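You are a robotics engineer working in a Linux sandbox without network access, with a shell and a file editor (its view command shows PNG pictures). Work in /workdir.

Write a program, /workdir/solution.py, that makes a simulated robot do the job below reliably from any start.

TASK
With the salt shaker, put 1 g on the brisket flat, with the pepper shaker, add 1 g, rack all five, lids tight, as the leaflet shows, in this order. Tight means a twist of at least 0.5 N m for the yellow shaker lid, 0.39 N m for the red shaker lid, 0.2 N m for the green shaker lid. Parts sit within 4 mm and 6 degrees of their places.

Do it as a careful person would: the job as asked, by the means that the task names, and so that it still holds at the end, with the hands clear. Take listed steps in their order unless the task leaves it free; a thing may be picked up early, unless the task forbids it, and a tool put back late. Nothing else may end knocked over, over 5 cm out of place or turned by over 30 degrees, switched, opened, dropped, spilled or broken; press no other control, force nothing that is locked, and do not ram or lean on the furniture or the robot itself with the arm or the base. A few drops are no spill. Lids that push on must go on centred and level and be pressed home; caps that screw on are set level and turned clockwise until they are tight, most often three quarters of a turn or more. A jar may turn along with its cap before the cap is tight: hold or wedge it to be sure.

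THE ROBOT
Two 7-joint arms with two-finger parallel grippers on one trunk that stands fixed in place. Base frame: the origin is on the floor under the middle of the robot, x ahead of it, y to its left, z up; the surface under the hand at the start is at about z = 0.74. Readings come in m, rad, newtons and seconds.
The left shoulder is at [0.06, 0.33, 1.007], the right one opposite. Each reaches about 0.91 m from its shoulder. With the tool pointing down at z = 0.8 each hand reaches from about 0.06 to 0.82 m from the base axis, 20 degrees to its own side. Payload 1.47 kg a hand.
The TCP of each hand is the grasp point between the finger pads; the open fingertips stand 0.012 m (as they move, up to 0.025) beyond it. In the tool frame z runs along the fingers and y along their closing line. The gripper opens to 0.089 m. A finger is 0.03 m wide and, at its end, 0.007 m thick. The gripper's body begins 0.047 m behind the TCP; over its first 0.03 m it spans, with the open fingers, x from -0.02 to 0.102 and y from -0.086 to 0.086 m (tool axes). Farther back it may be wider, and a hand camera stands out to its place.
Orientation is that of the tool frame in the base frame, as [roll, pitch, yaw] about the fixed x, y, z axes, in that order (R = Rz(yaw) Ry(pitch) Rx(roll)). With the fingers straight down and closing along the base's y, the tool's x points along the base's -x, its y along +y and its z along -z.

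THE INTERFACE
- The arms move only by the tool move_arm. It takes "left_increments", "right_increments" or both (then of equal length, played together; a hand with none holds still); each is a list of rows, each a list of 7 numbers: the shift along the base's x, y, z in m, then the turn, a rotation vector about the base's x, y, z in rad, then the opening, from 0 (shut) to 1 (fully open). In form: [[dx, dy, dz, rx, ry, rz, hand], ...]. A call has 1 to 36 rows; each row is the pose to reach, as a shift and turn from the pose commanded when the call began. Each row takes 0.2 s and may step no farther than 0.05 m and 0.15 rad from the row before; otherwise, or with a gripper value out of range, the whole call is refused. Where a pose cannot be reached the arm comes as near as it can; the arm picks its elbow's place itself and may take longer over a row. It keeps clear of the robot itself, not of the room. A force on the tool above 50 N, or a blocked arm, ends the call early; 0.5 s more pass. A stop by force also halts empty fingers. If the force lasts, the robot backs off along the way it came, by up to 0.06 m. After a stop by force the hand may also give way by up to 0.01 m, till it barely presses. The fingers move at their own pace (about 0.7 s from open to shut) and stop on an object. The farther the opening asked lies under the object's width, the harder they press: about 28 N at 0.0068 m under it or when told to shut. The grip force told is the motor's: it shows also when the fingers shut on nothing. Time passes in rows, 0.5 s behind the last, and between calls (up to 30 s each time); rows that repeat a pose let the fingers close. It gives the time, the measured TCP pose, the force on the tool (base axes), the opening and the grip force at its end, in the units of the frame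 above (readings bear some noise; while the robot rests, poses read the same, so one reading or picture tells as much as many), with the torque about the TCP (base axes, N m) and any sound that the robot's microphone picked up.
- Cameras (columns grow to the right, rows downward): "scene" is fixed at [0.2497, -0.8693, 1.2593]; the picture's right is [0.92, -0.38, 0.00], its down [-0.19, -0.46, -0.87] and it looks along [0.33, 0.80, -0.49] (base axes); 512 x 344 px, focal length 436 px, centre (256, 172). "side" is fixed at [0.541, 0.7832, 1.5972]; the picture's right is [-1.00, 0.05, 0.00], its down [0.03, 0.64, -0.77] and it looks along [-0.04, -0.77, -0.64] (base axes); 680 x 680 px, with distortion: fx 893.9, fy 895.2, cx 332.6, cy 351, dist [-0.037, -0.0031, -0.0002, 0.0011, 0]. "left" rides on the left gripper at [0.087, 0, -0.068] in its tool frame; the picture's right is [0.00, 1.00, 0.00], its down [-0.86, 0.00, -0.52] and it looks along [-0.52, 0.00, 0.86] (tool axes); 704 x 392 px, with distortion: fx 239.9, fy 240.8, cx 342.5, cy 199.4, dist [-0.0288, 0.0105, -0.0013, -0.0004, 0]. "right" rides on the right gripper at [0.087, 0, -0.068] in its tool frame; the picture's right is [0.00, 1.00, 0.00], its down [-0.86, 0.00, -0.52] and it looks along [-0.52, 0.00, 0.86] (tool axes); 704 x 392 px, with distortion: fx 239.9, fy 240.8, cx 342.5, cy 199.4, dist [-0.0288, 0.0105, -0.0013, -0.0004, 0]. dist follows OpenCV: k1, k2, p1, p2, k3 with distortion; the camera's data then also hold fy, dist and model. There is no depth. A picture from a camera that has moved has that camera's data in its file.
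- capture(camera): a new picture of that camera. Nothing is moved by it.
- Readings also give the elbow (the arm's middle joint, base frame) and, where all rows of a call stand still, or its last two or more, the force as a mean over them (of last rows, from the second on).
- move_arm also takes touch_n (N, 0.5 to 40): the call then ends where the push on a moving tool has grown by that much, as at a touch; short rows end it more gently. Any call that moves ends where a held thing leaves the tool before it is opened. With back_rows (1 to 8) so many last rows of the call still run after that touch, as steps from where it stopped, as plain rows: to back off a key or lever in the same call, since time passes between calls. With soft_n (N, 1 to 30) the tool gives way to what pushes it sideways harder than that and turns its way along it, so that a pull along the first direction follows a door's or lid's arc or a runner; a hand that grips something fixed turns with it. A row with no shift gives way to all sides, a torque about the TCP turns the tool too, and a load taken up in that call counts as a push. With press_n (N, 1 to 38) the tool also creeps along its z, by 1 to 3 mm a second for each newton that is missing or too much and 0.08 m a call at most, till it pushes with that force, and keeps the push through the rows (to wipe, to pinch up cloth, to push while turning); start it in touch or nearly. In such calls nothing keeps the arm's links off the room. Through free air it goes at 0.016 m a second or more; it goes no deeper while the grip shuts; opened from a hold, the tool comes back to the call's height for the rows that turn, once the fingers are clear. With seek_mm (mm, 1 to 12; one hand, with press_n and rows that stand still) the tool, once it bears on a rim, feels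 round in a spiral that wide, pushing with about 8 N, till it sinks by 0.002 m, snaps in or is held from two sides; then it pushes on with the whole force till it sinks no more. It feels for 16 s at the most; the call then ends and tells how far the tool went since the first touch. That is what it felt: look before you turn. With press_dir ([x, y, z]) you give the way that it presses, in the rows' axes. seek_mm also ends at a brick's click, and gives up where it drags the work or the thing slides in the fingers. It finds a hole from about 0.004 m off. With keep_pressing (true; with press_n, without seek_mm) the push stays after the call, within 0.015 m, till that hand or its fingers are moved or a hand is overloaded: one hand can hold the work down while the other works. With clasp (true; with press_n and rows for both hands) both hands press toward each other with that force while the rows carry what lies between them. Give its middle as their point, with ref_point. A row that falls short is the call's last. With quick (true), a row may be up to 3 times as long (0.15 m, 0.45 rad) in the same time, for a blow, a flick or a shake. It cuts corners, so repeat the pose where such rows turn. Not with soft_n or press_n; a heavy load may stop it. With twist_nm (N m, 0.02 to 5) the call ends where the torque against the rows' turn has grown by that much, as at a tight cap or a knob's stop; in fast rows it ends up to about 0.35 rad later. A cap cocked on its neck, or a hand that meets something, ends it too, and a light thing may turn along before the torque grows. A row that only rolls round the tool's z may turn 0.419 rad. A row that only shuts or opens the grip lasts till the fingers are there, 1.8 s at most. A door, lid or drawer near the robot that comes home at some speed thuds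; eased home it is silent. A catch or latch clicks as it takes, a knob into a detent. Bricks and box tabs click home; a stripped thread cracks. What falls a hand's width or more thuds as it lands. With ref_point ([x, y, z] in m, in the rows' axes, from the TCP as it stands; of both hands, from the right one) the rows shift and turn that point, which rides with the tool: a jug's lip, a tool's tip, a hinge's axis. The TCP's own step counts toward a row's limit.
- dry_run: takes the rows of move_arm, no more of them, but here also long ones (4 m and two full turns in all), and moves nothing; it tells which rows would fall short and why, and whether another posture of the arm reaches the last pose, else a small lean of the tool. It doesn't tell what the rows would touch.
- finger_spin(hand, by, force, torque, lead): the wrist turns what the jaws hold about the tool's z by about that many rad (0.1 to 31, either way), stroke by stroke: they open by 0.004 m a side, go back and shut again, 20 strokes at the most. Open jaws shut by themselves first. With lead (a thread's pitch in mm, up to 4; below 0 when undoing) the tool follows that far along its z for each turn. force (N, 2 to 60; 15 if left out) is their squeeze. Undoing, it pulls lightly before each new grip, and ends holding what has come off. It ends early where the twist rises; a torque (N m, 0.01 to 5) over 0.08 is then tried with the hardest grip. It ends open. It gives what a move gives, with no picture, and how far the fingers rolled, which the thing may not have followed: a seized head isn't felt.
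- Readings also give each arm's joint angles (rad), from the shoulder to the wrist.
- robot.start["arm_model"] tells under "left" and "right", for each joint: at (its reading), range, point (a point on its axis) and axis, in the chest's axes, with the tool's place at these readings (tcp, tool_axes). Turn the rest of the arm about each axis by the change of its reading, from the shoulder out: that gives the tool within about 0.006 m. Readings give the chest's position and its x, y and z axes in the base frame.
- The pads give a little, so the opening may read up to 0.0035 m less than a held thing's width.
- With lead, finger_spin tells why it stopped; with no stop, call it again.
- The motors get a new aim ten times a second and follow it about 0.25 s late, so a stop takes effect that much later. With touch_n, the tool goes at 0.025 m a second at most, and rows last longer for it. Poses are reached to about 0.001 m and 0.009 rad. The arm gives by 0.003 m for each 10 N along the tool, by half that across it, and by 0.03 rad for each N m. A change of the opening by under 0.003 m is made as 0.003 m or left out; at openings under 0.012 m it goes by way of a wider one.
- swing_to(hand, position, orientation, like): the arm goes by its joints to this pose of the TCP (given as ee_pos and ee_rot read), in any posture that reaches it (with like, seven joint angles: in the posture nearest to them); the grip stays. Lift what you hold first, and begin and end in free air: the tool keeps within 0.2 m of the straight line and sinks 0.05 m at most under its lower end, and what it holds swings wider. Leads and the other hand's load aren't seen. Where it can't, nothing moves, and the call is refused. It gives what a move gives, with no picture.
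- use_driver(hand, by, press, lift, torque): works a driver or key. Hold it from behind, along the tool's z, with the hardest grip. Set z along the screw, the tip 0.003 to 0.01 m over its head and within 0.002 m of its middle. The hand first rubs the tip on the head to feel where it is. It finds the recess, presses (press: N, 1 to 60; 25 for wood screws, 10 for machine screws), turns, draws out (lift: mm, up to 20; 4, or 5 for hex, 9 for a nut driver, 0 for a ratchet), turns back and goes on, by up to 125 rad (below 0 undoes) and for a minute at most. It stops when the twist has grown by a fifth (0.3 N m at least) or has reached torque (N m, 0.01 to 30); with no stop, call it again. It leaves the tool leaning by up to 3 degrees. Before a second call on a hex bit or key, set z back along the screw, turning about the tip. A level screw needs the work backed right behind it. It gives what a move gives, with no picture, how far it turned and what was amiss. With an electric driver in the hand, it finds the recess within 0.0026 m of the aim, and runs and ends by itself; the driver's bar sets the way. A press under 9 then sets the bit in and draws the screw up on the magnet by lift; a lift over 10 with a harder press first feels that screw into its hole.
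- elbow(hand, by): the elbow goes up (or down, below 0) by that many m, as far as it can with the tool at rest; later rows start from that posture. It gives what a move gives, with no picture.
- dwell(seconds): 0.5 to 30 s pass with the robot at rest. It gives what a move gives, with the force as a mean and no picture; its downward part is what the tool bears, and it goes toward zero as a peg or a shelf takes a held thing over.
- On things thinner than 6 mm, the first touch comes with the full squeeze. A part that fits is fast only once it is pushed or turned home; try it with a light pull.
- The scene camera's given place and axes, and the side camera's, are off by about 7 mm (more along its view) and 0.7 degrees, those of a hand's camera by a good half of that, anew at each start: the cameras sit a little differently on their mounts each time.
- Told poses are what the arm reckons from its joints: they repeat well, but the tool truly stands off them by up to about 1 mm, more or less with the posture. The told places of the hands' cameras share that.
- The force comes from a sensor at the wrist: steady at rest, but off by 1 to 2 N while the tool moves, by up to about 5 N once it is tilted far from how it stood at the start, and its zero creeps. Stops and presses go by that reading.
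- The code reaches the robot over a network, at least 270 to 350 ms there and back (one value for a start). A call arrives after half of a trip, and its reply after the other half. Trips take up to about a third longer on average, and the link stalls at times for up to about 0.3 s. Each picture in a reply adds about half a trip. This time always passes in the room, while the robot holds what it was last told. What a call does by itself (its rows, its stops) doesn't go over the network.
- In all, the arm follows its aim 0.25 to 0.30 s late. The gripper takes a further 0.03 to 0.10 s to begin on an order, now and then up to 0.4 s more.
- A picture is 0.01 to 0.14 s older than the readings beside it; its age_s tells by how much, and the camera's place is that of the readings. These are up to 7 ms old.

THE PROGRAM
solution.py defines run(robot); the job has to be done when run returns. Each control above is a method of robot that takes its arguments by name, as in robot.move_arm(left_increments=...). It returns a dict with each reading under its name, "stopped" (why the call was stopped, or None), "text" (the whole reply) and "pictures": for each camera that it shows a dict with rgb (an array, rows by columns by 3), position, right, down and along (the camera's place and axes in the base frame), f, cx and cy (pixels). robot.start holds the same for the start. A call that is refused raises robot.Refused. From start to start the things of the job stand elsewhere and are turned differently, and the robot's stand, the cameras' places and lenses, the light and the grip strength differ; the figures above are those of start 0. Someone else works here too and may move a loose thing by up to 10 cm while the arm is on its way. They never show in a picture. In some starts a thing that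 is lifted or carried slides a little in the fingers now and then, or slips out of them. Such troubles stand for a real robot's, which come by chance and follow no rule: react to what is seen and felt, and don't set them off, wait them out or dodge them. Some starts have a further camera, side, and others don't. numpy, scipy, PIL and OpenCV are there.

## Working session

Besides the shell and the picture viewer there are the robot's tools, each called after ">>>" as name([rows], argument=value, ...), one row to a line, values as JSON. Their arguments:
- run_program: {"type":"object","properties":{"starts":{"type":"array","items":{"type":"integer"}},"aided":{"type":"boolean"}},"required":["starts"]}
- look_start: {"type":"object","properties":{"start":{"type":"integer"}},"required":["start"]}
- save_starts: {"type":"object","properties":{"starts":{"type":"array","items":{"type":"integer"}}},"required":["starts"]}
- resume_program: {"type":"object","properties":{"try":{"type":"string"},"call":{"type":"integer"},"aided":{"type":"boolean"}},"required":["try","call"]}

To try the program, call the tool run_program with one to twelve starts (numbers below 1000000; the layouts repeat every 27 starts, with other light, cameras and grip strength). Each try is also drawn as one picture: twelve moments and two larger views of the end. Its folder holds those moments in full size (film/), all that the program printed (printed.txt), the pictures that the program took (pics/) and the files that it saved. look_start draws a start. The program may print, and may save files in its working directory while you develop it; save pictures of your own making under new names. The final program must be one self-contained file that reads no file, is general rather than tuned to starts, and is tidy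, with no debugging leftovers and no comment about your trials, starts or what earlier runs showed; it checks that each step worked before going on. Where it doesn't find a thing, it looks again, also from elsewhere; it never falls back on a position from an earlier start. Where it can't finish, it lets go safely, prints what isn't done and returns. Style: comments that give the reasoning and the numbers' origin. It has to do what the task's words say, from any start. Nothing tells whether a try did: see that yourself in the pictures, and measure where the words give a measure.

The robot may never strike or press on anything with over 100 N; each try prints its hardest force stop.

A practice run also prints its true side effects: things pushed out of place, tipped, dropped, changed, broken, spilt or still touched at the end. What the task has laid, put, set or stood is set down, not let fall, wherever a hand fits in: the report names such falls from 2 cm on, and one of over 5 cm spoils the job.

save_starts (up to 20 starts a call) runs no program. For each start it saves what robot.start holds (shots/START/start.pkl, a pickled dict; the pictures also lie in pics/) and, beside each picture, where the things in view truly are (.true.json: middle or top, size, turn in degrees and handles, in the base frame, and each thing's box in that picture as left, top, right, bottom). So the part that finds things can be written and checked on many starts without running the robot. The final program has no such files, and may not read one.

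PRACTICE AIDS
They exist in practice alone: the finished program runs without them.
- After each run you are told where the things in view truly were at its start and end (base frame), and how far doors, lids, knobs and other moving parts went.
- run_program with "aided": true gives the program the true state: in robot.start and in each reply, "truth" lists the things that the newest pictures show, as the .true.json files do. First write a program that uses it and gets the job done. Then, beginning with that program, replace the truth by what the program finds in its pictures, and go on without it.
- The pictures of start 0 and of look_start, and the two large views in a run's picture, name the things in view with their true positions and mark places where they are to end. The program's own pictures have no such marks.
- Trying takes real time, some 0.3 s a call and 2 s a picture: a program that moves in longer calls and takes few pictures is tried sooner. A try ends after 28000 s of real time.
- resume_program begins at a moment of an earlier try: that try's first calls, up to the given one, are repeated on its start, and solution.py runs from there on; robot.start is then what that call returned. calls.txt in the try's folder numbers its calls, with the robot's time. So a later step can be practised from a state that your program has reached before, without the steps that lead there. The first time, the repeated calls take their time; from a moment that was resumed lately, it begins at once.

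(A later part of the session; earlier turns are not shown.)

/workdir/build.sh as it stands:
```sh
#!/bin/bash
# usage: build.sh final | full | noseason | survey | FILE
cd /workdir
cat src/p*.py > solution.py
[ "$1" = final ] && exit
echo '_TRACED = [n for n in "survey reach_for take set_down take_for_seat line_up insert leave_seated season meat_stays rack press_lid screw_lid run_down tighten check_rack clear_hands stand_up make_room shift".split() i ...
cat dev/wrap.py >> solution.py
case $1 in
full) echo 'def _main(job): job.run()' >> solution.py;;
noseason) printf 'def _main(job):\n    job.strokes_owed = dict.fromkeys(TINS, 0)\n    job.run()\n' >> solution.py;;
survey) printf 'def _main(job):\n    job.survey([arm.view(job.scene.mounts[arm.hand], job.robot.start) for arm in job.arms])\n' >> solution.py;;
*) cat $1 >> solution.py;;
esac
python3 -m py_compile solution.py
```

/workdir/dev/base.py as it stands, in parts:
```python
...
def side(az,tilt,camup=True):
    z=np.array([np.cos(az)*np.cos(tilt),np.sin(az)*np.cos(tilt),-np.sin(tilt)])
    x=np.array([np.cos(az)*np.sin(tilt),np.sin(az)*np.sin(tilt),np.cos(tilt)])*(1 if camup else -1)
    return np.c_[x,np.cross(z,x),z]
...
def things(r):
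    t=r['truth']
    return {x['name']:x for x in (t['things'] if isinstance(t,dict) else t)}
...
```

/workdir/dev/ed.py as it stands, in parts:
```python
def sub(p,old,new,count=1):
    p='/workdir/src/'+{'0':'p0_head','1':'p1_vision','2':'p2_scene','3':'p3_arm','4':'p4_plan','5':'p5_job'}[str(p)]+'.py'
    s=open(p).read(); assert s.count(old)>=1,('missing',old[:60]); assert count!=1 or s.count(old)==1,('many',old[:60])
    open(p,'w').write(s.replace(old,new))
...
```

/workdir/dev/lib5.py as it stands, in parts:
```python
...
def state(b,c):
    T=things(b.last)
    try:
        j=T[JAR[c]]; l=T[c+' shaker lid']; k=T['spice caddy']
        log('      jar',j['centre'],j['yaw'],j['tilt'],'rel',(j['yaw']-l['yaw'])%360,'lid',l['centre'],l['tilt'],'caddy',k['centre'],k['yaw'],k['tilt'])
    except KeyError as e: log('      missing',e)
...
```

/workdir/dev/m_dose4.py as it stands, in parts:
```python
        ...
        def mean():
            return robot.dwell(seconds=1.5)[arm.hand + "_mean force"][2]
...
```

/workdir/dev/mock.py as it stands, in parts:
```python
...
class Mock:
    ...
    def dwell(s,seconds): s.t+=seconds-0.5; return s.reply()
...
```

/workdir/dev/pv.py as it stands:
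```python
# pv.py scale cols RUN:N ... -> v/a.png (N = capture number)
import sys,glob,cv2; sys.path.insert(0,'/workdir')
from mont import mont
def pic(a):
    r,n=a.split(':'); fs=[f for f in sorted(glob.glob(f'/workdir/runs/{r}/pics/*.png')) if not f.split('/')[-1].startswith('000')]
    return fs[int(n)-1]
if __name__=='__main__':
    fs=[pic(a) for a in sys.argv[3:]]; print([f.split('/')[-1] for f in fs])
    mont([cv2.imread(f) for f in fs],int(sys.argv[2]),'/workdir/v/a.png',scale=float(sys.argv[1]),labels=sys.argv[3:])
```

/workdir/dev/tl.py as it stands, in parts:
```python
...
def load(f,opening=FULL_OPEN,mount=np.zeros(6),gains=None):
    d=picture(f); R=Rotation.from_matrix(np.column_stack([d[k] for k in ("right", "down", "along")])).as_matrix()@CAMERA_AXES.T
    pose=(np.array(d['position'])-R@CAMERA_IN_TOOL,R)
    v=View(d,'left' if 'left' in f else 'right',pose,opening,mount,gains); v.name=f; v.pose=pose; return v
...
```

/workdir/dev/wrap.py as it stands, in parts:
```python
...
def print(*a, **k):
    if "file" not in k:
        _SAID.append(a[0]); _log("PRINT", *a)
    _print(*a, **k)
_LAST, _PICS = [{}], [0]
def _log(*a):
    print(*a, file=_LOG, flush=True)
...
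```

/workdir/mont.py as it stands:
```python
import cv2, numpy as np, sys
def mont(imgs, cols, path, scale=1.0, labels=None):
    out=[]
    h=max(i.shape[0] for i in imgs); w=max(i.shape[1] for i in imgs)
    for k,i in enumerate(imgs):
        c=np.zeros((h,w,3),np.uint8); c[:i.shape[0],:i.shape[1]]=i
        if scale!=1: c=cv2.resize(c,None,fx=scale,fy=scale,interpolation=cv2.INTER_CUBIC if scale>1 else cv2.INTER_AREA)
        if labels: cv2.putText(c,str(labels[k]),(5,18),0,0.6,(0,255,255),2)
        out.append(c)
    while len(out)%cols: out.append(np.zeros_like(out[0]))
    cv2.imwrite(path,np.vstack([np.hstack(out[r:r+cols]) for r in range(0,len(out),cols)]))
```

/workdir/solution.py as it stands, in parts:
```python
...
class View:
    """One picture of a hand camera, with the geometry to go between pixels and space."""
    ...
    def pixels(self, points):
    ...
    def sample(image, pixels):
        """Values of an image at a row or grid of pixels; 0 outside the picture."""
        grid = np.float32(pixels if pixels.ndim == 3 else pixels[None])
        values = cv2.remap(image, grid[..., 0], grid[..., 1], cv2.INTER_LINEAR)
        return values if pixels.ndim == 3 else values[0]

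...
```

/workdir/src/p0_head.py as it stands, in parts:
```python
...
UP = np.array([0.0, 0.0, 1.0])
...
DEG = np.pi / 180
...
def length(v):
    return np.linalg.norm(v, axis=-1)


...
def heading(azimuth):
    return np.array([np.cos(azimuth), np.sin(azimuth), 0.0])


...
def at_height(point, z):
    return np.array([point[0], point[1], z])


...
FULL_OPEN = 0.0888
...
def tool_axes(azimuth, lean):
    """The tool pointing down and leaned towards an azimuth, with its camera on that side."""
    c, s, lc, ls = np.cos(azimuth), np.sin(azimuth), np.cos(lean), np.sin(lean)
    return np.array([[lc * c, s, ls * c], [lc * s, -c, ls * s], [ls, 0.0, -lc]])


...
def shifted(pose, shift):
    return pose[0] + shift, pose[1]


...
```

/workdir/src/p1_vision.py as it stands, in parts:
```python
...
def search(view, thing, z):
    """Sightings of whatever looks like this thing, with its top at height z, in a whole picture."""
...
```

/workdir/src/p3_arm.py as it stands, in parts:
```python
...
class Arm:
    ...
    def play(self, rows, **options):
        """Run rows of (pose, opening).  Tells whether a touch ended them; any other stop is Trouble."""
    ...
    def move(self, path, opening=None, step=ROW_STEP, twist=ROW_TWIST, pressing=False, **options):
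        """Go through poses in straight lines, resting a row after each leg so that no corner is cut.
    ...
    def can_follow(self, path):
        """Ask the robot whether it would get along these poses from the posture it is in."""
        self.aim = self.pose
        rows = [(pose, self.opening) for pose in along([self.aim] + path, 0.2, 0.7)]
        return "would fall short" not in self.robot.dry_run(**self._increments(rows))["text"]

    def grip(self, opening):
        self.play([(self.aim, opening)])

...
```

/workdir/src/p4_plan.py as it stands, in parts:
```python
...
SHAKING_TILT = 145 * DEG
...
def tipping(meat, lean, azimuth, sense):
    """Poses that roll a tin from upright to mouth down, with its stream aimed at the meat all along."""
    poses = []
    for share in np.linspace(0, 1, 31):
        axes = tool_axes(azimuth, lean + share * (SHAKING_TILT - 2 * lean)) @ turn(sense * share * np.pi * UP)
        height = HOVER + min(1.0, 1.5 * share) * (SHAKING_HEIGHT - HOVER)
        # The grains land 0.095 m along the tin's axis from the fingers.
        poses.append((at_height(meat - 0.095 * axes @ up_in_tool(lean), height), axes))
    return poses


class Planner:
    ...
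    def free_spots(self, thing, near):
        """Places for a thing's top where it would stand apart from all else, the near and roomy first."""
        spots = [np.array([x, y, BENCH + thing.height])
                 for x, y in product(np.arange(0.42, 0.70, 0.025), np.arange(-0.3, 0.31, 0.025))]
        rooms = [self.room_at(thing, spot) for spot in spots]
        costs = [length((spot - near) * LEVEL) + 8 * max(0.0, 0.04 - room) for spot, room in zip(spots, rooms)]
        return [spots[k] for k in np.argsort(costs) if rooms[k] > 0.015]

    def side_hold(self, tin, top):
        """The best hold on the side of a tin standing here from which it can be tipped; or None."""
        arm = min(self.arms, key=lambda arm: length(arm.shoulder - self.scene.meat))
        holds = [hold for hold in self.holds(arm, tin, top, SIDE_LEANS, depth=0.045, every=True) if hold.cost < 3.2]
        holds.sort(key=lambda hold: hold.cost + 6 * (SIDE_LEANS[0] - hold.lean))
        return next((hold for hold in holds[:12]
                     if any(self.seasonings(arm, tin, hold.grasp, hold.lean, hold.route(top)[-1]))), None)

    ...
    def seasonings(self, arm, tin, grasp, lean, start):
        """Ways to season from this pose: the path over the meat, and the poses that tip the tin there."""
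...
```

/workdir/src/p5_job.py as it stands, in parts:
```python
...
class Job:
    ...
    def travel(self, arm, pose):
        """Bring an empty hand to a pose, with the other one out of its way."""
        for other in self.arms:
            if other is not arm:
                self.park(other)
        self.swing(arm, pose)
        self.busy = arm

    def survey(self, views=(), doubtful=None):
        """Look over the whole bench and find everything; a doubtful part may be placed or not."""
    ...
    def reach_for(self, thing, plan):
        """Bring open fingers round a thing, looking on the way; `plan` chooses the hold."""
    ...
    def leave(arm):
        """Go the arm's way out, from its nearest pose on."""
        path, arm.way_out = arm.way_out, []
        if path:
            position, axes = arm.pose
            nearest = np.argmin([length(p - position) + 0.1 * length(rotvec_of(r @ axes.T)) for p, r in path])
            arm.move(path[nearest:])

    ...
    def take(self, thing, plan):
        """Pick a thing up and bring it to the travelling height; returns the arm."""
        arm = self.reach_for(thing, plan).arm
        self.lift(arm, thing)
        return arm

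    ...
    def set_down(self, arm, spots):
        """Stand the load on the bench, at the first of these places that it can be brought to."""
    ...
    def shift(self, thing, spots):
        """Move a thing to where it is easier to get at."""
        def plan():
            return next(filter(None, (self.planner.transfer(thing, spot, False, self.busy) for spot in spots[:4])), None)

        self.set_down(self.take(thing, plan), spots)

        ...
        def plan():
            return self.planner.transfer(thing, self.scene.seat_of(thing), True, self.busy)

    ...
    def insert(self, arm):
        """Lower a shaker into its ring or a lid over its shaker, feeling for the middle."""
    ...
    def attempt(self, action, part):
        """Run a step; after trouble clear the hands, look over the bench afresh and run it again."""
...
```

View /workdir/runs/029_start126/film.png

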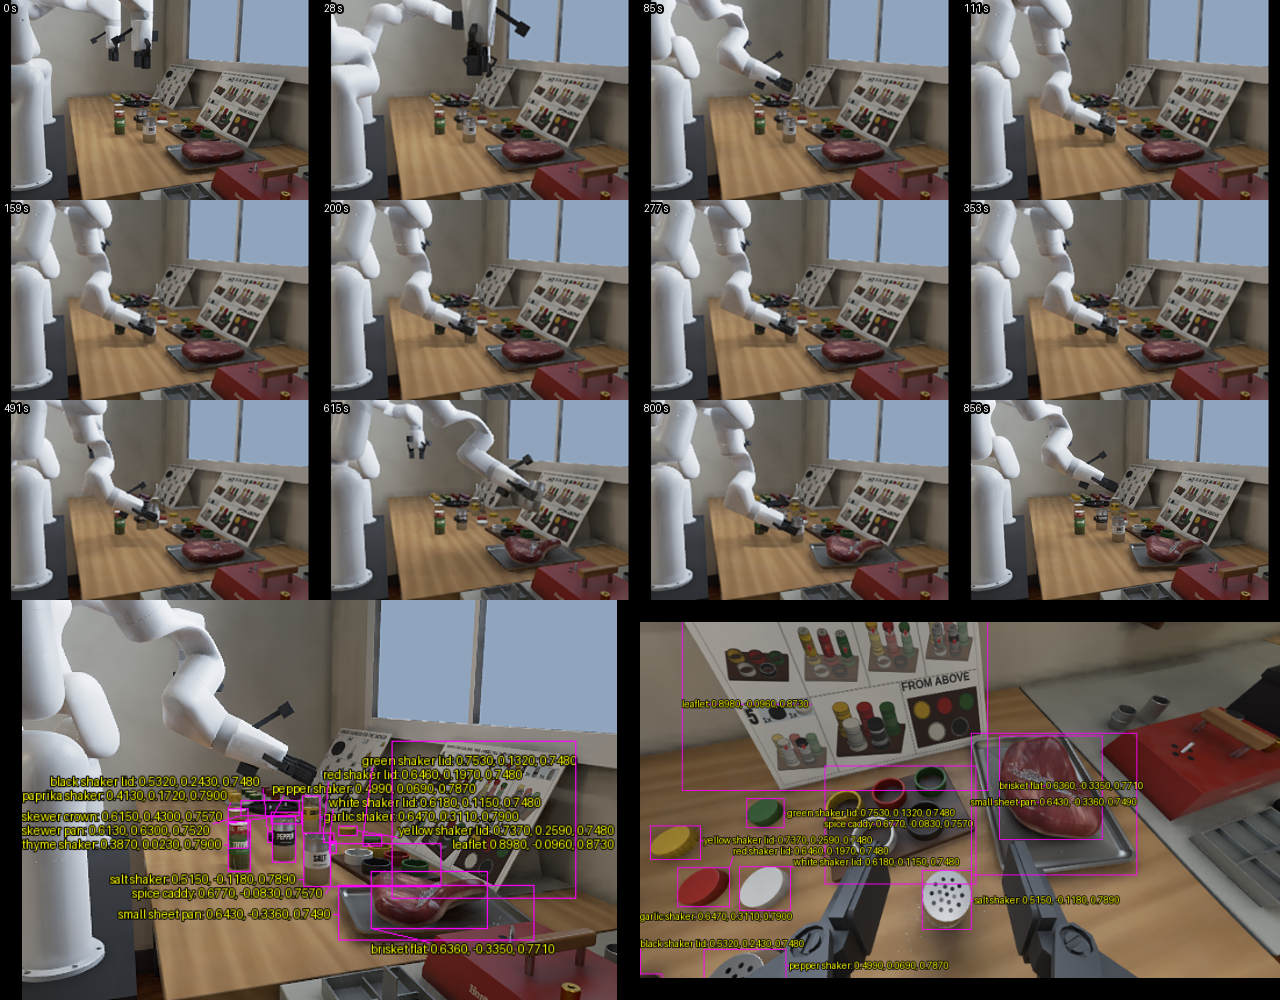

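```bash
cd /workdir; cat > dev/t_cnt2.py <<'E'
import sys,glob,cv2,json,re,numpy as np
sys.path.insert(0,'/workdir'); sys.path.insert(0,'/workdir/dev')
from scipy import ndimage
from pv import pic
def contrast(a,b,col):
    ch=1 if col=='white' else 2
    ga,gb=[(x[...,ch].astype(np.float32)/255)**2.2*255 if LIN else x[...,ch].astype(np.float32) for x in (a,b)]
    w=np.eye(2,3,dtype=np.float32)
    m=np.zeros(ga.shape,np.uint8); m[:240]=1
    try: _,w=cv2.findTransformECC(cv2.medianBlur(gb,5),cv2.medianBlur(ga,5),w,cv2.MOTION_EUCLIDEAN,(3,50,1e-5),m,3)
    except cv2.error: pass
    if np.abs(w[:,2]).max()>4: w=np.eye(2,3,dtype=np.float32)
    ga=cv2.warpAffine(ga,w,ga.shape[::-1],flags=cv2.INTER_CUBIC+cv2.WARP_INVERSE_MAP,borderMode=cv2.BORDER_REPLICATE)
    return ga,gb
LIN=False
for d in sorted(glob.glob('/workdir/runs/029_*')):
    L=open(d+'/log.txt').read(); col=re.search(r'DOSE colour (\w+)',L)[1]; ns=[int(x) for x in re.findall(r'DOSE closeup (\d+)',L)]
    W=[np.array(eval(x)) for x in re.findall(r'DOSE weights (\[.*?\])',L)]
    r=d.split('/')[-1]; res=[]
    if len(ns)>=8 and '124' not in r:
        k=1
        ims=[cv2.imread(pic(f'{r}:{n}')) for n in ns[k::2]]
        unit=None
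        for j in range(1,len(ims)):
            ga,gb=contrast(ims[0],ims[j],col)
            roi=np.zeros(ga.shape,bool)
            if col=='white': roi[110:300,262:440]=1
            elif j<4: roi[70:240,300:560]=1
            else: roi[40:262,130:660]=1
            out=np.zeros(ga.shape,bool); out[40:100,250:450]=1
            if col=='black': out[:]=0; out[60:240,20:110]=1
            g=gb[out].mean()/ga[out].mean(); df=(gb/g-ga) if col=='white' else (1-gb/g/np.maximum(ga,1))*100
            s=cv2.GaussianBlur(df,(0,0),0.7); s0=s-cv2.medianBlur(s.astype(np.float32),5)*0
            sd=1.48*np.median(np.abs(s[out]-np.median(s[out])))
            pk=(s==ndimage.maximum_filter(s,3))&(s>max(4.5*sd,5))&roi
            blob=ndimage.binary_dilation(s>max(4*sd,4),iterations=2)&roi
            lab,n=ndimage.label(blob); sums=ndimage.sum(df,lab,np.arange(1,n+1)); cnt=ndimage.sum(pk,lab,np.arange(1,n+1))
            if unit is None: unit=np.mean(np.sort(sums[cnt==1])[:int(0.95*(cnt==1).sum())])
            res.append((int(pk.sum()),int(sums.sum()/unit)))
    print(r,col,res,'medians',[round(float(np.median(w)),3) for w in W],'mad',[round(float(1.48*np.median(abs(w-np.median(w)))),3) for w in W])
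E
python3 dev/t_cnt2.py; grep -h "DOSE weights" runs/029_start{152,233,127,206}/log.txt | cut -c14-190
```

```text
029_start108 white [(111, 111), (145, 199), (229, 345), (156, 578)] medians [1.86, 1.53] mad [0.126, 0.192]
029_start113 white [(63, 62), (131, 126), (283, 281), (430, 870)] medians [1.87, 1.625] mad [0.133, 0.311]
029_start117 white [(98, 81), (148, 131), (273, 250), (155, 489)] medians [1.795, 1.7] mad [0.133, 0.118]
029_start124 white [] medians [1.835] mad [0.126]
029_start125 black [] medians [1.085] mad [0.052]
029_start126 white [(100, 93), (169, 159), (265, 250), (0, 0)] medians [1.83, 1.625] mad [0.104, 0.215]
029_start127 white [(116, 137), (131, 181), (239, 343), (734, 1036)] medians [1.82, 1.765] mad [0.059, 0.052]
029_start152 black [(108, 133), (187, 276), (363, 605), (2440, 4598)] medians [1.085, 1.02] mad [0.037, 0.044]
029_start179 black [(87, 114), (173, 253), (366, 583), (2269, 3751)] medians [1.08, 1.03] mad [0.03, 0.03]
029_start206 black [(76, 128), (139, 276), (282, 700), (1597, 5019)] medians [1.085, 1.02] mad [0.044, 0.044]
029_start233 black [(76, 92), (152, 255), (240, 497), (923, 1910)] medians [1.08, 1.06] mad [0.044, 0.03]
029_start260 black [] medians [1.08] mad [0.044]
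[1.09, 1.07, 1.09, 0.94, 1.11, 0.25, 1.06, 1.08, 1.14, 0.55, 1.09, 1.08, 1.19, 1.09, 1.13, 1.07, 1.13, 1.07, 1.07, 1.06, 0.82, 1.09, 1.13, 1.11] mean 1.0212 se 0.0426 wall 285
[1.06, 0.41, 1.03, 0.97, 1.02, 0.99, 1.0, 0.94, 0.97, 1.04, 1.1, 1.03, 1.03, 1.05, 1.05, 0.97, 1.02, 0.98, 1.02, 1.0, 1.04, 1.03, 0.92, 0.76] mean 0.9762 se 0.028 wall 1851
[1.3, 1.08, 1.09, 1.04, 0.95, 1.12, 1.03, 1.08, 1.07, 0.71, 1.09, 1.13, 1.1, 1.1, 1.03, 0.26, 1.12, 1.08, 1.2, 1.03, 1.08, 1.07, 1.07, 1.08] mean 1.0379 se 0.0395 wall 282
[1.09, 1.08, 1.07, 1.11, 1.01, 1.02, 1.05, 0.26, 1.05, 1.04, 1.05, 1.07, 0.82, 1.08, 1.06, 1.06, 1.4, 1.06, 1.06, 1.04, 1.1, 1.04, 1.08, 1.07] mean 1.0321 se 0.0382 wall 1602
[1.78, 1.65, 1.8, 1.84, 1.82, 1.81, 1.76, 1.82, 1.87, 1.62, 1.81, 1.71, 1.88, 1.85, 1.85, 1.9, 1.82, 1.95, 1.78, 1.94, 1.79, 1.83, 1.63, 1.92] mean 1.8096 se 0.018 wall 279
[1.75, 1.93, 1.77, 1.95, 1.78, 1.5, 1.82, 1.71, 1.78, 1.73, 1.76, 1.86, 1.76, 1.75, 1.75, 0.61, 1.75, 1.59, 1.73, 1.78, 1.79, 1.9, 1.86, 1.83] mean 1.7267 se 0.0523 wall 1499
[1.04, 0.78, 1.09, 1.11, 1.06, 1.17, 1.07, 1.13, 1.08, 1.07, 1.11, 1.18, 1.02, 1.1, 1.11, 1.05, 1.1, 1.04, 1.09, 1.12, 0.88, 1.06, 1.05, 1.12] mean 1.0679 se 0.0172 wall 278
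[0.98, 0.98, 1.01, 1.05, 0.94, 1.05, 0.99, 1.03, 1.02, 1.03, 1.03, 1.02, 0.93, 1.04, 0.64, 0.98, 0.96, 1.11, 1.02, 1.05, 0.99, 1.03, 1.1, 1.07] mean 1.0021 se 0.0182 wall 1824
```

```bash
cd /workdir; for s in 113 152; do grep -m1 -B100 "DOSE weights" runs/029_start$s/log.txt | grep dwel | sed 's/.*p\[[^,]*,[^,]*,\([^]]*\)\] F\[\(.*\)\] M.* w\([0-9.]*\).*/\1:\2:\3/' | tr '\n' ' '; echo; grep -m1 "DOSE weights" runs/029_start$s/log.txt; done; cat src/p1_vision.py | sed -n 1,135p
```

```text
796.2:0.7,-1.4,0.3:50.5 796.4:1.0,-1.6,2.1:60.0 796.1:1.0,-1.7,0.3:50.5 796.1:0.8,-1.7,2.4:60.0 795.8:1.2,-1.3,0.3:50.5 796.2:0.9,-1.7,2.3:60.0 796.0:0.5,-1.8,0.4:50.5 796.0:0.6,-1.6,2.3:60.0 795.7:0.8,-1.4,1.2:50.5 796.6:0.7,-1.4,2.0:60.0 796.2:1.0,-1.6,0.5:50.5 796.2:1.0,-1.7,2.4:60.0 796.1:0.9,-1.5,0.3:50.5 796.1:1.0,-1.7,2.4:60.0 795.8:1.1,-1.6,1.7:50.5 797.0:1.3,-1.4,2.3:60.0 796.0:1.1,-1.8,0.1:50.5 797.0:1.0,-1.7,2.3:60.0 796.0:1.1,-1.6,0.5:50.5 797.0:0.7,-1.8,2.0:59.7 795.7:0.8,-1.3,0.4:50.5 797.0:1.1,-1.6,2.3:59.7 796.1:1.2,-1.7,0.6:50.5 796.8:1.1,-1.2,2.3:59.7 796.1:0.8,-1.6,-0.1:50.5 796.1:0.9,-1.7,1.9:59.7 796.4:0.8,-1.6,-0.1:50.5 796.4:0.9,-1.4,1.7:59.7 796.1:1.0,-1.7,0.5:50.5 796.1:1.2,-1.5,2.1:59.7 796.4:1.1,-1.5,0.1:50.5 796.4:0.9,-1.5,1.9:59.7 796.0:0.7,-1.6,0.2:50.5 796.8:1.0,-1.5,2.2:59.7 796.1:0.8,-1.6,0.3:50.5 796.1:0.9,-1.7,2.2:59.7 796.4:1.1,-1.6,0.4:50.5 796.6:0.9,-1.5,1.9:59.7 795.8:1.1,-1.7,0.3:50.5 796.8:1.1,-1.6,2.4:59.7 796.3:1.1,-1.7,0.1:50.5 796.3:1.2,-1.6,1.8:59.7 795.8:0.9,-1.6,0.1:50.5 796.8:0.9,-1.3,2.0:59.7 796.3:1.0,-1.7,0.5:50.5 796.3:0.6,-1.5,2.4:59.7 796.0:0.6,-1.2,0.6:50.5 796.0:0.7,-1.5,2.2:59.7 
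DOSE weights [1.96, 2.08, 2.09, 1.9, 0.75, 1.83, 1.96, 0.46, 2.23, 1.67, 1.96, 1.82, 2.11, 1.93, 1.6, 1.78, 1.86, 1.93, 1.63, 2.12, 1.84, 1.88, 1.86, 1.49] mean 1.7808 se 0.0825 wall 406
795.3:0.3,0.5,-0.4:50.4 795.3:0.2,0.3,0.6:60.5 795.1:0.3,0.2,-0.6:50.4 795.1:0.2,0.2,0.4:60.5 795.2:0.3,0.1,-0.4:50.4 795.2:0.2,0.2,0.6:60.5 794.9:0.2,0.1,-0.4:50.0 794.9:0.3,0.2,0.6:60.5 794.8:0.2,0.0,-0.6:50.0 795.8:0.1,0.0,0.6:60.5 794.7:0.3,0.3,0.4:50.0 795.8:0.2,0.2,0.6:60.5 795.5:0.4,0.3,-0.7:50.0 795.5:0.5,0.3,0.5:60.5 795.1:0.4,0.2,-0.7:50.0 795.1:0.4,0.2,0.5:59.8 794.9:0.5,0.4,-0.7:50.0 794.9:0.6,0.3,0.4:59.8 794.8:0.4,0.3,-0.3:49.7 795.7:0.4,0.1,0.5:59.8 795.1:0.5,0.4,-0.5:49.7 795.1:0.4,0.3,0.5:59.5 794.8:0.3,0.2,-0.6:49.3 794.8:0.3,0.3,0.5:60.5 794.6:0.4,0.3,-0.5:49.3 795.6:0.2,0.0,0.7:60.5 795.2:0.2,0.5,-0.6:49.3 795.2:0.4,0.3,0.5:60.5 795.0:0.4,0.2,-0.4:49.3 795.0:0.3,0.3,0.7:60.5 794.7:0.2,0.5,-0.4:49.3 794.7:0.3,0.5,0.7:60.5 794.9:0.2,0.4,-0.5:49.3 795.0:0.2,0.2,0.8:60.5 794.7:0.2,0.2,-0.4:49.3 794.7:0.2,0.2,0.8:60.5 795.0:0.3,0.3,-0.4:48.6 795.0:0.4,0.3,0.7:60.5 794.8:0.3,0.6,-0.5:49.3 794.8:0.4,0.6,0.6:60.5 794.6:0.3,0.4,-0.2:49.3 795.6:0.2,0.0,0.6:60.5 794.9:0.4,0.0,-0.6:48.6 794.9:0.4,-0.1,0.5:60.5 794.4:0.5,0.2,-0.6:49.3 795.4:0.3,0.3,0.6:60.5 795.1:0.3,0.2,-0.5:49.3 795.1:0.5,0.1,0.6:60.5 
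DOSE weights [1.09, 1.07, 1.09, 0.94, 1.11, 0.25, 1.06, 1.08, 1.14, 0.55, 1.09, 1.08, 1.19, 1.09, 1.13, 1.07, 1.13, 1.07, 1.07, 1.06, 0.82, 1.09, 1.13, 1.11] mean 1.0212 se 0.0426 wall 285
# ---------------------------------------------------------------- pictures

# Each picture is balanced so that the bench takes this colour; that removes the
# camera's cast and exposure.
WOOD = np.array([175.0, 130.0, 82.0])
# Channel mixes that are high on a thing and low on wood and on the caddy.  They are
# linear, so blur does not shift their edges.
MIX = {"red": (1.0, -1.0, 0.0), "green": (-1.0, 1.0, 0.0), "yellow": (0.0, 1.0, -1.0),
       "white": (-0.65, 0.0, 1.0), "black": (-0.7, 0.0, 0.0), "light": (0.3, 0.3, 0.3)}


def shade_of(rgb, light=1.0):
    """Name of each balanced colour: one of COLOURS, or "" for wood and the rest.

    A sheen adds to all channels alike, so hues go by the channels' differences.
    """
    r, g, b = np.moveaxis(np.asarray(rgb, float), -1, 0)
    warm, ochre = r - g, g - b
    grey = (np.abs(warm) < 6 + 0.12 * r) & (ochre < 6 + 0.17 * r)
    return np.select([(warm < -2 - 0.08 * g) & (ochre > 3), (warm > 12 + 0.22 * r) & (ochre < 0.45 * warm),
                      (ochre > 1.6 * warm) & (ochre > 10 + 0.25 * r), grey & (r < 0.75 * light * WOOD[0]), grey],
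                     ["green", "red", "yellow", "black", "white"], "")


class View:
    """One picture of a hand camera, with the geometry to go between pixels and space."""

    def __init__(self, picture, hand, pose, width, mount, usual_gains):
        self.hand = hand
        self.told_place = np.array(picture["position"], float)
        self.told_axes = Rotation.from_matrix(
            np.column_stack([picture[k] for k in ("right", "down", "along")])).as_matrix()
        self.focal = np.array([picture["f"], picture.get("fy", picture["f"])])
        self.middle = np.array([picture["cx"], picture["cy"]])
        self.dist = np.array(picture.get("dist", np.zeros(5)), float)
        self.mount(mount)
        raw = picture["rgb"].astype(np.float32)
        self.clear = np.zeros(raw.shape[:2], np.uint8)
        self.clear[3:-12, 3:-3] = 1  # the palm shows along the lower border
        for (low, high), side in product(finger_boxes(width)[:4], (1, -1)):
            self.hide(self.clear, posed(box_points(low, high, 1.0) * (1, side, 1), pose), 6)
        self.gains = self._wood_gains(raw, usual_gains)
        self.rgb = raw * np.float32(self.gains)

    def mount(self, error):
        """Allow for the camera's seat on its mount: a shift and a turn in its own axes."""
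        self.place = self.told_place + self.told_axes @ error[:3]
        self.axes = self.told_axes @ turn(error[3:])
        self.top_views = {}

    def _wood_gains(self, raw, usual):
        sample = raw[::4, ::4][self.clear[::4, ::4] > 0] + 1.0
        r, g, b = sample.T
        brown = (r > 70) & (r < 250) & (g > 0.58 * r) & (g < 0.92 * r) & (b > 0.42 * g) & (b < 0.80 * g)
        if brown.mean() < 0.12 and usual is not None:
            return usual
        return WOOD / np.median(sample[brown] if brown.any() else sample, axis=0)

    def pixels(self, points):
        local = (points - self.place) @ self.axes
        depth = np.maximum(local[..., 2], 1e-3)
        x, y = local[..., 0] / depth, local[..., 1] / depth
        k1, k2, p1, p2, k3 = self.dist
        r2 = np.minimum(x * x + y * y, 4.0)
        radial = 1 + r2 * (k1 + r2 * (k2 + r2 * k3))
        bent = np.stack([x * radial + 2 * p1 * x * y + p2 * (r2 + 2 * x * x),
                         y * radial + p1 * (r2 + 2 * y * y) + 2 * p2 * x * y], -1)
        return np.clip(bent * self.focal + self.middle, -9999, 9999)

    def hide(self, mask, points, border):
        """Strike a convex body, and a border of so many pixels, from a mask."""
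        if np.min((points - self.place) @ self.axes[:, 2]) > 0.005:
            hull = cv2.convexHull(self.pixels(points).astype(np.int32))
            cv2.fillConvexPoly(mask, hull, 0)
            cv2.polylines(mask, [hull], True, 0, 2 * border)

    def clear_above(self, z, things):
        """Mask of what is hidden neither by the fingers nor by the things' parts above height z."""
        mask = self.clear.copy()
        for thing in things:
            points = cylinder_points(thing.top, thing.radius, thing.height, thing.axis)
            if points[:, 2].max() > z + 0.005:
                self.hide(mask, np.maximum(points, (-np.inf, -np.inf, z)), 3)
        return mask

    @staticmethod
    def sample(image, pixels):
        """Values of an image at a row or grid of pixels; 0 outside the picture."""
        grid = np.float32(pixels if pixels.ndim == 3 else pixels[None])
        values = cv2.remap(image, grid[..., 0], grid[..., 1], cv2.INTER_LINEAR)
        return values if pixels.ndim == 3 else values[0]

    def top_view(self, z):
        """The picture laid onto the level plane at height z."""
        if z not in self.top_views:
            self.top_views[z] = self.sample(self.rgb, self.pixels(FINE.at(z)))
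        return self.top_views[z]

    def colours(self, points, mask):
        """Balanced colours at those of the points that the mask leaves in view."""
        pixels = self.pixels(points)
        return self.sample(self.rgb, pixels)[self.sample(mask, pixels) > 0]

    def edges(self, points, outward, axis, mixes, reach):
        """Look across an outline, `reach` pixels to both sides, for where its colour ends.

        Gives the edge pixels, the outline's normals, and which points had an edge.
        """
        start = self.pixels(points)
        normal = unit((self.pixels(points + 1e-3 * np.cross(axis, outward)) - start)[:, ::-1] * (1, -1))
        normal *= np.sign(np.sum(normal * (self.pixels(points + 1e-3 * outward) - start), 1))[:, None]
        steps = np.arange(-reach - 2.0, reach + 2.01, 0.25)
        profile = np.sum(self.sample(self.rgb, start[:, None] + steps[:, None] * normal[:, None])
                         * mixes[:, None], -1)
        fall = -4 * ndimage.gaussian_filter1d(profile, 3.0, axis=1, order=1, mode="nearest")[:, 7:-7]
        steps = steps[7:-7]
        best = np.clip(np.argmax(fall * np.exp(-0.25 * (steps / reach) ** 2), 1), 1, len(steps) - 2)
        before, peak, after = (fall[np.arange(len(best)), best + k] for k in (-1, 0, 1))
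        bend = np.minimum(before - 2 * peak + after, -1e-6)
        offset = steps[best] + 0.25 * np.clip(0.5 * (before - after) / bend, -2, 2)
        # 2.5 grey levels a pixel is above the wood's grain and the camera's noise.
        return start + offset[:, None] * normal, normal, (peak > 2.5) & (np.abs(offset) < reach)


def outline_of(view, thing, top, axis):
    """The edges of a thing that show cleanly: offsets from its top, their outward sense, their mixes."""
    outward = spokes(48, axis)
    offsets = thing.face_radius * outward
    mixes = np.tile(MIX["white" if thing.kind == "shaker" else thing.colour], (len(outward), 1))
    towards = view.place - top
    near = outward @ towards > thing.radius
    wall_shows = (length(view.pixels(top + offsets - thing.height * axis) - view.pixels(top + offsets))
                  * np.abs(outward @ unit(towards - axis * (towards @ axis)))) > 2.5
    keep = np.ones(len(outward), bool)
    if thing.kind == "ring":
```

```bash
cd /workdir; cat > dev/t_land.py <<'E'
import sys,glob,cv2,json,re,numpy as np
sys.path.insert(0,'/workdir'); sys.path.insert(0,'/workdir/dev')
from scipy import ndimage
from pv import pic
import solution as S
P=[]
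for d in sorted(glob.glob('/workdir/runs/029_*')):
    L=open(d+'/log.txt').read(); col=re.search(r'DOSE colour (\w+)',L)[1]; ns=[int(x) for x in re.findall(r'DOSE closeup (\d+)',L)]
    r=d.split('/')[-1]
    if col!='white' or '124' in r: continue
    st={s['n']:s for s in map(json.loads,open(d+'/state.txt')) if 'n' in s}
    def view(n):
        f=pic(f'{r}:{n}'); j=json.load(open(f[:-4]+'.json')); j['rgb']=cv2.imread(f)[...,::-1]; s=st[n]
        return S.View(j,'right',tuple(map(np.array,s['pose'])),s['width'],np.array(s['mounts']['right']),None),s
    (a,s),(b,_)=view(ns[1]),view(ns[5]); meat=np.array(s['meat'])
    g=np.stack(np.meshgrid(np.arange(-120,121)*5e-4,np.arange(-160,161)*5e-4,[0],indexing='ij'),-1)[:,:,0]+meat
    A,B=[v.sample(v.rgb[...,1],v.pixels(g)) for v in (a,b)]
    s_=cv2.GaussianBlur(B-A,(0,0),0.8); s_-=cv2.GaussianBlur(s_,(0,0),6); pk=(s_==ndimage.maximum_filter(s_,3))&(s_>18)
    pts=(g[pk]-meat)[:,:2]
    tcp=np.array(eval(re.search(r'p(\[.*?\]).*quick',L)[1]))/1e3; u=(meat-tcp)[:2]; u/=np.linalg.norm(u); v=np.array([u[1],-u[0]])
    q=pts@np.c_[u,v]*1e3; P.append(q)
    print(r,len(pts),'meat',meat.round(3),'az',round(np.degrees(np.arctan2(u[1],u[0]))),'xy',(pts.mean(0)*1e3).round(),'along,right',q.mean(0).round(),q.std(0).round())
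v=np.full((500,500,3),255,np.uint8)
for q,c in zip(P,[(255,0,0),(0,160,0),(0,0,255),(0,0,0),(200,0,200)]):
    for x,y in q: cv2.circle(v,(int(250+y*4),int(250-x*4)),2,c,-1)
cv2.drawMarker(v,(250,250),(0,0,0),0,60); cv2.imwrite('/workdir/v/a.png',v)
E
python3 dev/t_land.py
```

```text
029_start108 143 meat [ 0.559 -0.49   0.78 ] az 102 xy [ 11. -13.] along,right [-15.   8.] [33. 19.]
029_start113 123 meat [ 0.665 -0.389  0.78 ] az 115 xy [12. -3.] along,right [-7. 10.] [21. 17.]
029_start117 125 meat [ 0.616 -0.345  0.78 ] az 118 xy [ 9. -1.] along,right [-5.  7.] [29. 17.]
029_start126 149 meat [ 0.636 -0.336  0.78 ] az 120 xy [14. -5.] along,right [-12.   9.] [16. 17.]
029_start127 133 meat [ 0.627 -0.418  0.78 ] az 111 xy [14.  3.] along,right [-2. 14.] [21. 18.]
```

View /workdir/v/a.png

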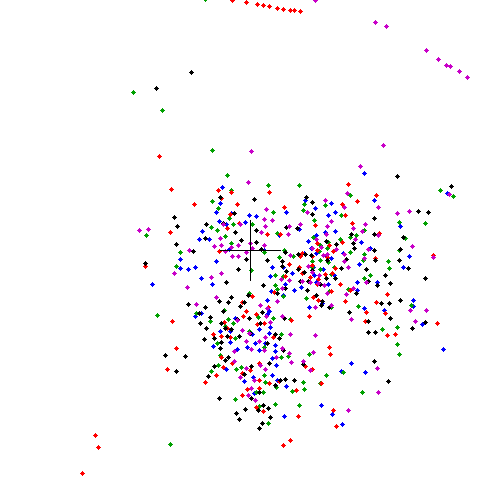

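```bash
cd /workdir; cat dev/ed.py; python3 - <<'E'
import sys; sys.path.insert(0,'/workdir/dev')
from ed import *
sub(4,'''    poses = []
    for share in np.linspace(0, 1, 31):
        axes = tool_axes(azimuth, lean + share * (SHAKING_TILT''','''    # The grains scatter 35 mm round a point 12 mm ahead of this aim and 10 mm to its side.
    aim, poses = meat - 0.012 * heading(azimuth) + 0.010 * sense * heading(azimuth + np.pi / 2), []
    for share in np.linspace(0, 1, 31):
        axes = tool_axes(azimuth, lean + share * (SHAKING_TILT''')
sub(4,"at_height(meat - 0.095 * axes","at_height(aim - 0.095 * axes")
E
cat > dev/m_dose5.py <<'E'
_SALT = [(0.682, -0.221), (0.728, -0.114), (0.693, -0.052), (0.677, -0.083), (0.677, -0.163), (0.698, -0.11)]
_PEPPER = [(0.699, -0.162), (0.694, -0.107), (0.661, -0.199), (0.69, -0.164), (0.691, -0.169), (0.69, -0.114)]
def _main(job):
    job.survey([arm.view(job.scene.mounts[arm.hand], job.robot.start) for arm in job.arms])
    sc, pl, robot = job.scene, job.planner, job.robot
    T0 = _time.time()
    near = lambda l: min(length(sc.caddy[:2] - p) for p in l)
    colour = "white" if near(_SALT) < near(_PEPPER) else "black"
    tin = sc.things["shaker", colour]; arm = job.arms[1]
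    _log("DOSE colour", colour)
    def ready():
        if not pl.side_hold(tin, tin.top):
            job.shift(tin, [s for s in pl.free_spots(tin, tin.top)[:30] if pl.side_hold(tin, s)])
    def weigh(n):
        ready()
        hold = job.reach_for(tin, lambda: pl.side_hold(tin, tin.top))
        low = arm.aim; out = []
        def mean():
            return robot.dwell(seconds=1.5)[arm.hand + "_mean force"][2]
        for k in range(n):
            arm.play([(low, 0.06), (low, 0.0)] + [(shifted(low, 0.005 * UP), 0.0)] * 4)
            f1 = mean()
            arm.grip(0.06)
            out.append(mean() - f1)
        _log("DOSE weights", np.round(out, 3).tolist(), "median", round(np.median(out), 4), "wall", int(_time.time() - T0))
        job.leave(arm)
    def closeups():
        for k, (lean, dx, dz) in enumerate([(31, -0.015, 0.15), (0, 0.045, 0.105)]):
            axes = tool_axes(0.0, lean * DEG)
            pose = (sc.meat + (dx, 0, dz) - axes @ np.array([0.087, 0, -0.068]), axes)
            if not k:
                job.travel(arm, (at_height(pose[0], 0.97), axes))
            else:
                arm.move([shifted(pose, 0.04 * UP)])
            arm.move([pose], FULL_OPEN); arm.move([pose]); arm.view(sc.mounts[arm.hand]); _log("DOSE closeup", _PICS[0])
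            arm.move([shifted(arm.pose, (0.04 if not k else 0.15) * UP)])
    def shake(n):
        ready()
        job.take(tin, lambda: pl.side_hold(tin, tin.top)); place = tin.stood
        plans = pl.seasonings(arm, tin, arm.grasp, arm.lean, arm.pose)
        path, poses = next((plan for plan in plans if arm.can_follow(plan[0] + plan[1][::3])), (None, None))
        arm.move(path)
        for _ in range(n):
            arm.way_out = poses[::-1]
            arm.play([(pose, 0.0) for pose in poses + poses[-1:]])
            job.leave(arm)
        _log("DOSE shaken", n, "wall", int(_time.time() - T0))
        job.set_down(arm, [place] + pl.free_spots(tin, place))
    job.attempt(partial(weigh, 20), None)
    closeups()
    for n in (1, 3, 14) if colour == "white" else (1, 6, 25):
        job.attempt(partial(shake, n), None); closeups()
    job.attempt(partial(weigh, 28), None)
E
./build.sh dev/m_dose5.py; sed -n '/def leave(arm)/,/def pinch/p' src/p5_job.py
```

```text
def sub(p,old,new,count=1):
    p='/workdir/src/'+{'0':'p0_head','1':'p1_vision','2':'p2_scene','3':'p3_arm','4':'p4_plan','5':'p5_job'}[str(p)]+'.py'
    s=open(p).read(); assert s.count(old)>=1,('missing',old[:60]); assert count!=1 or s.count(old)==1,('many',old[:60])
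    open(p,'w').write(s.replace(old,new))
def cut(p,a,b,new):
    p='/workdir/src/'+{'0':'p0_head','1':'p1_vision','2':'p2_scene','3':'p3_arm','4':'p4_plan','5':'p5_job'}[str(p)]+'.py'
    s=open(p).read(); assert s.count(a)==1,('a',s.count(a),a); i=s.index(a); j=s.index(b,i) if b else len(s)
    open(p,'w').write(s[:i]+new+s[j:])
    def leave(arm):
        """Go the arm's way out, from its nearest pose on."""
        path, arm.way_out = arm.way_out, []
        if path:
            position, axes = arm.pose
            nearest = np.argmin([length(p - position) + 0.1 * length(rotvec_of(r @ axes.T)) for p, r in path])
            arm.move(path[nearest:])

    @staticmethod
    def pinch(arm, thing):
```

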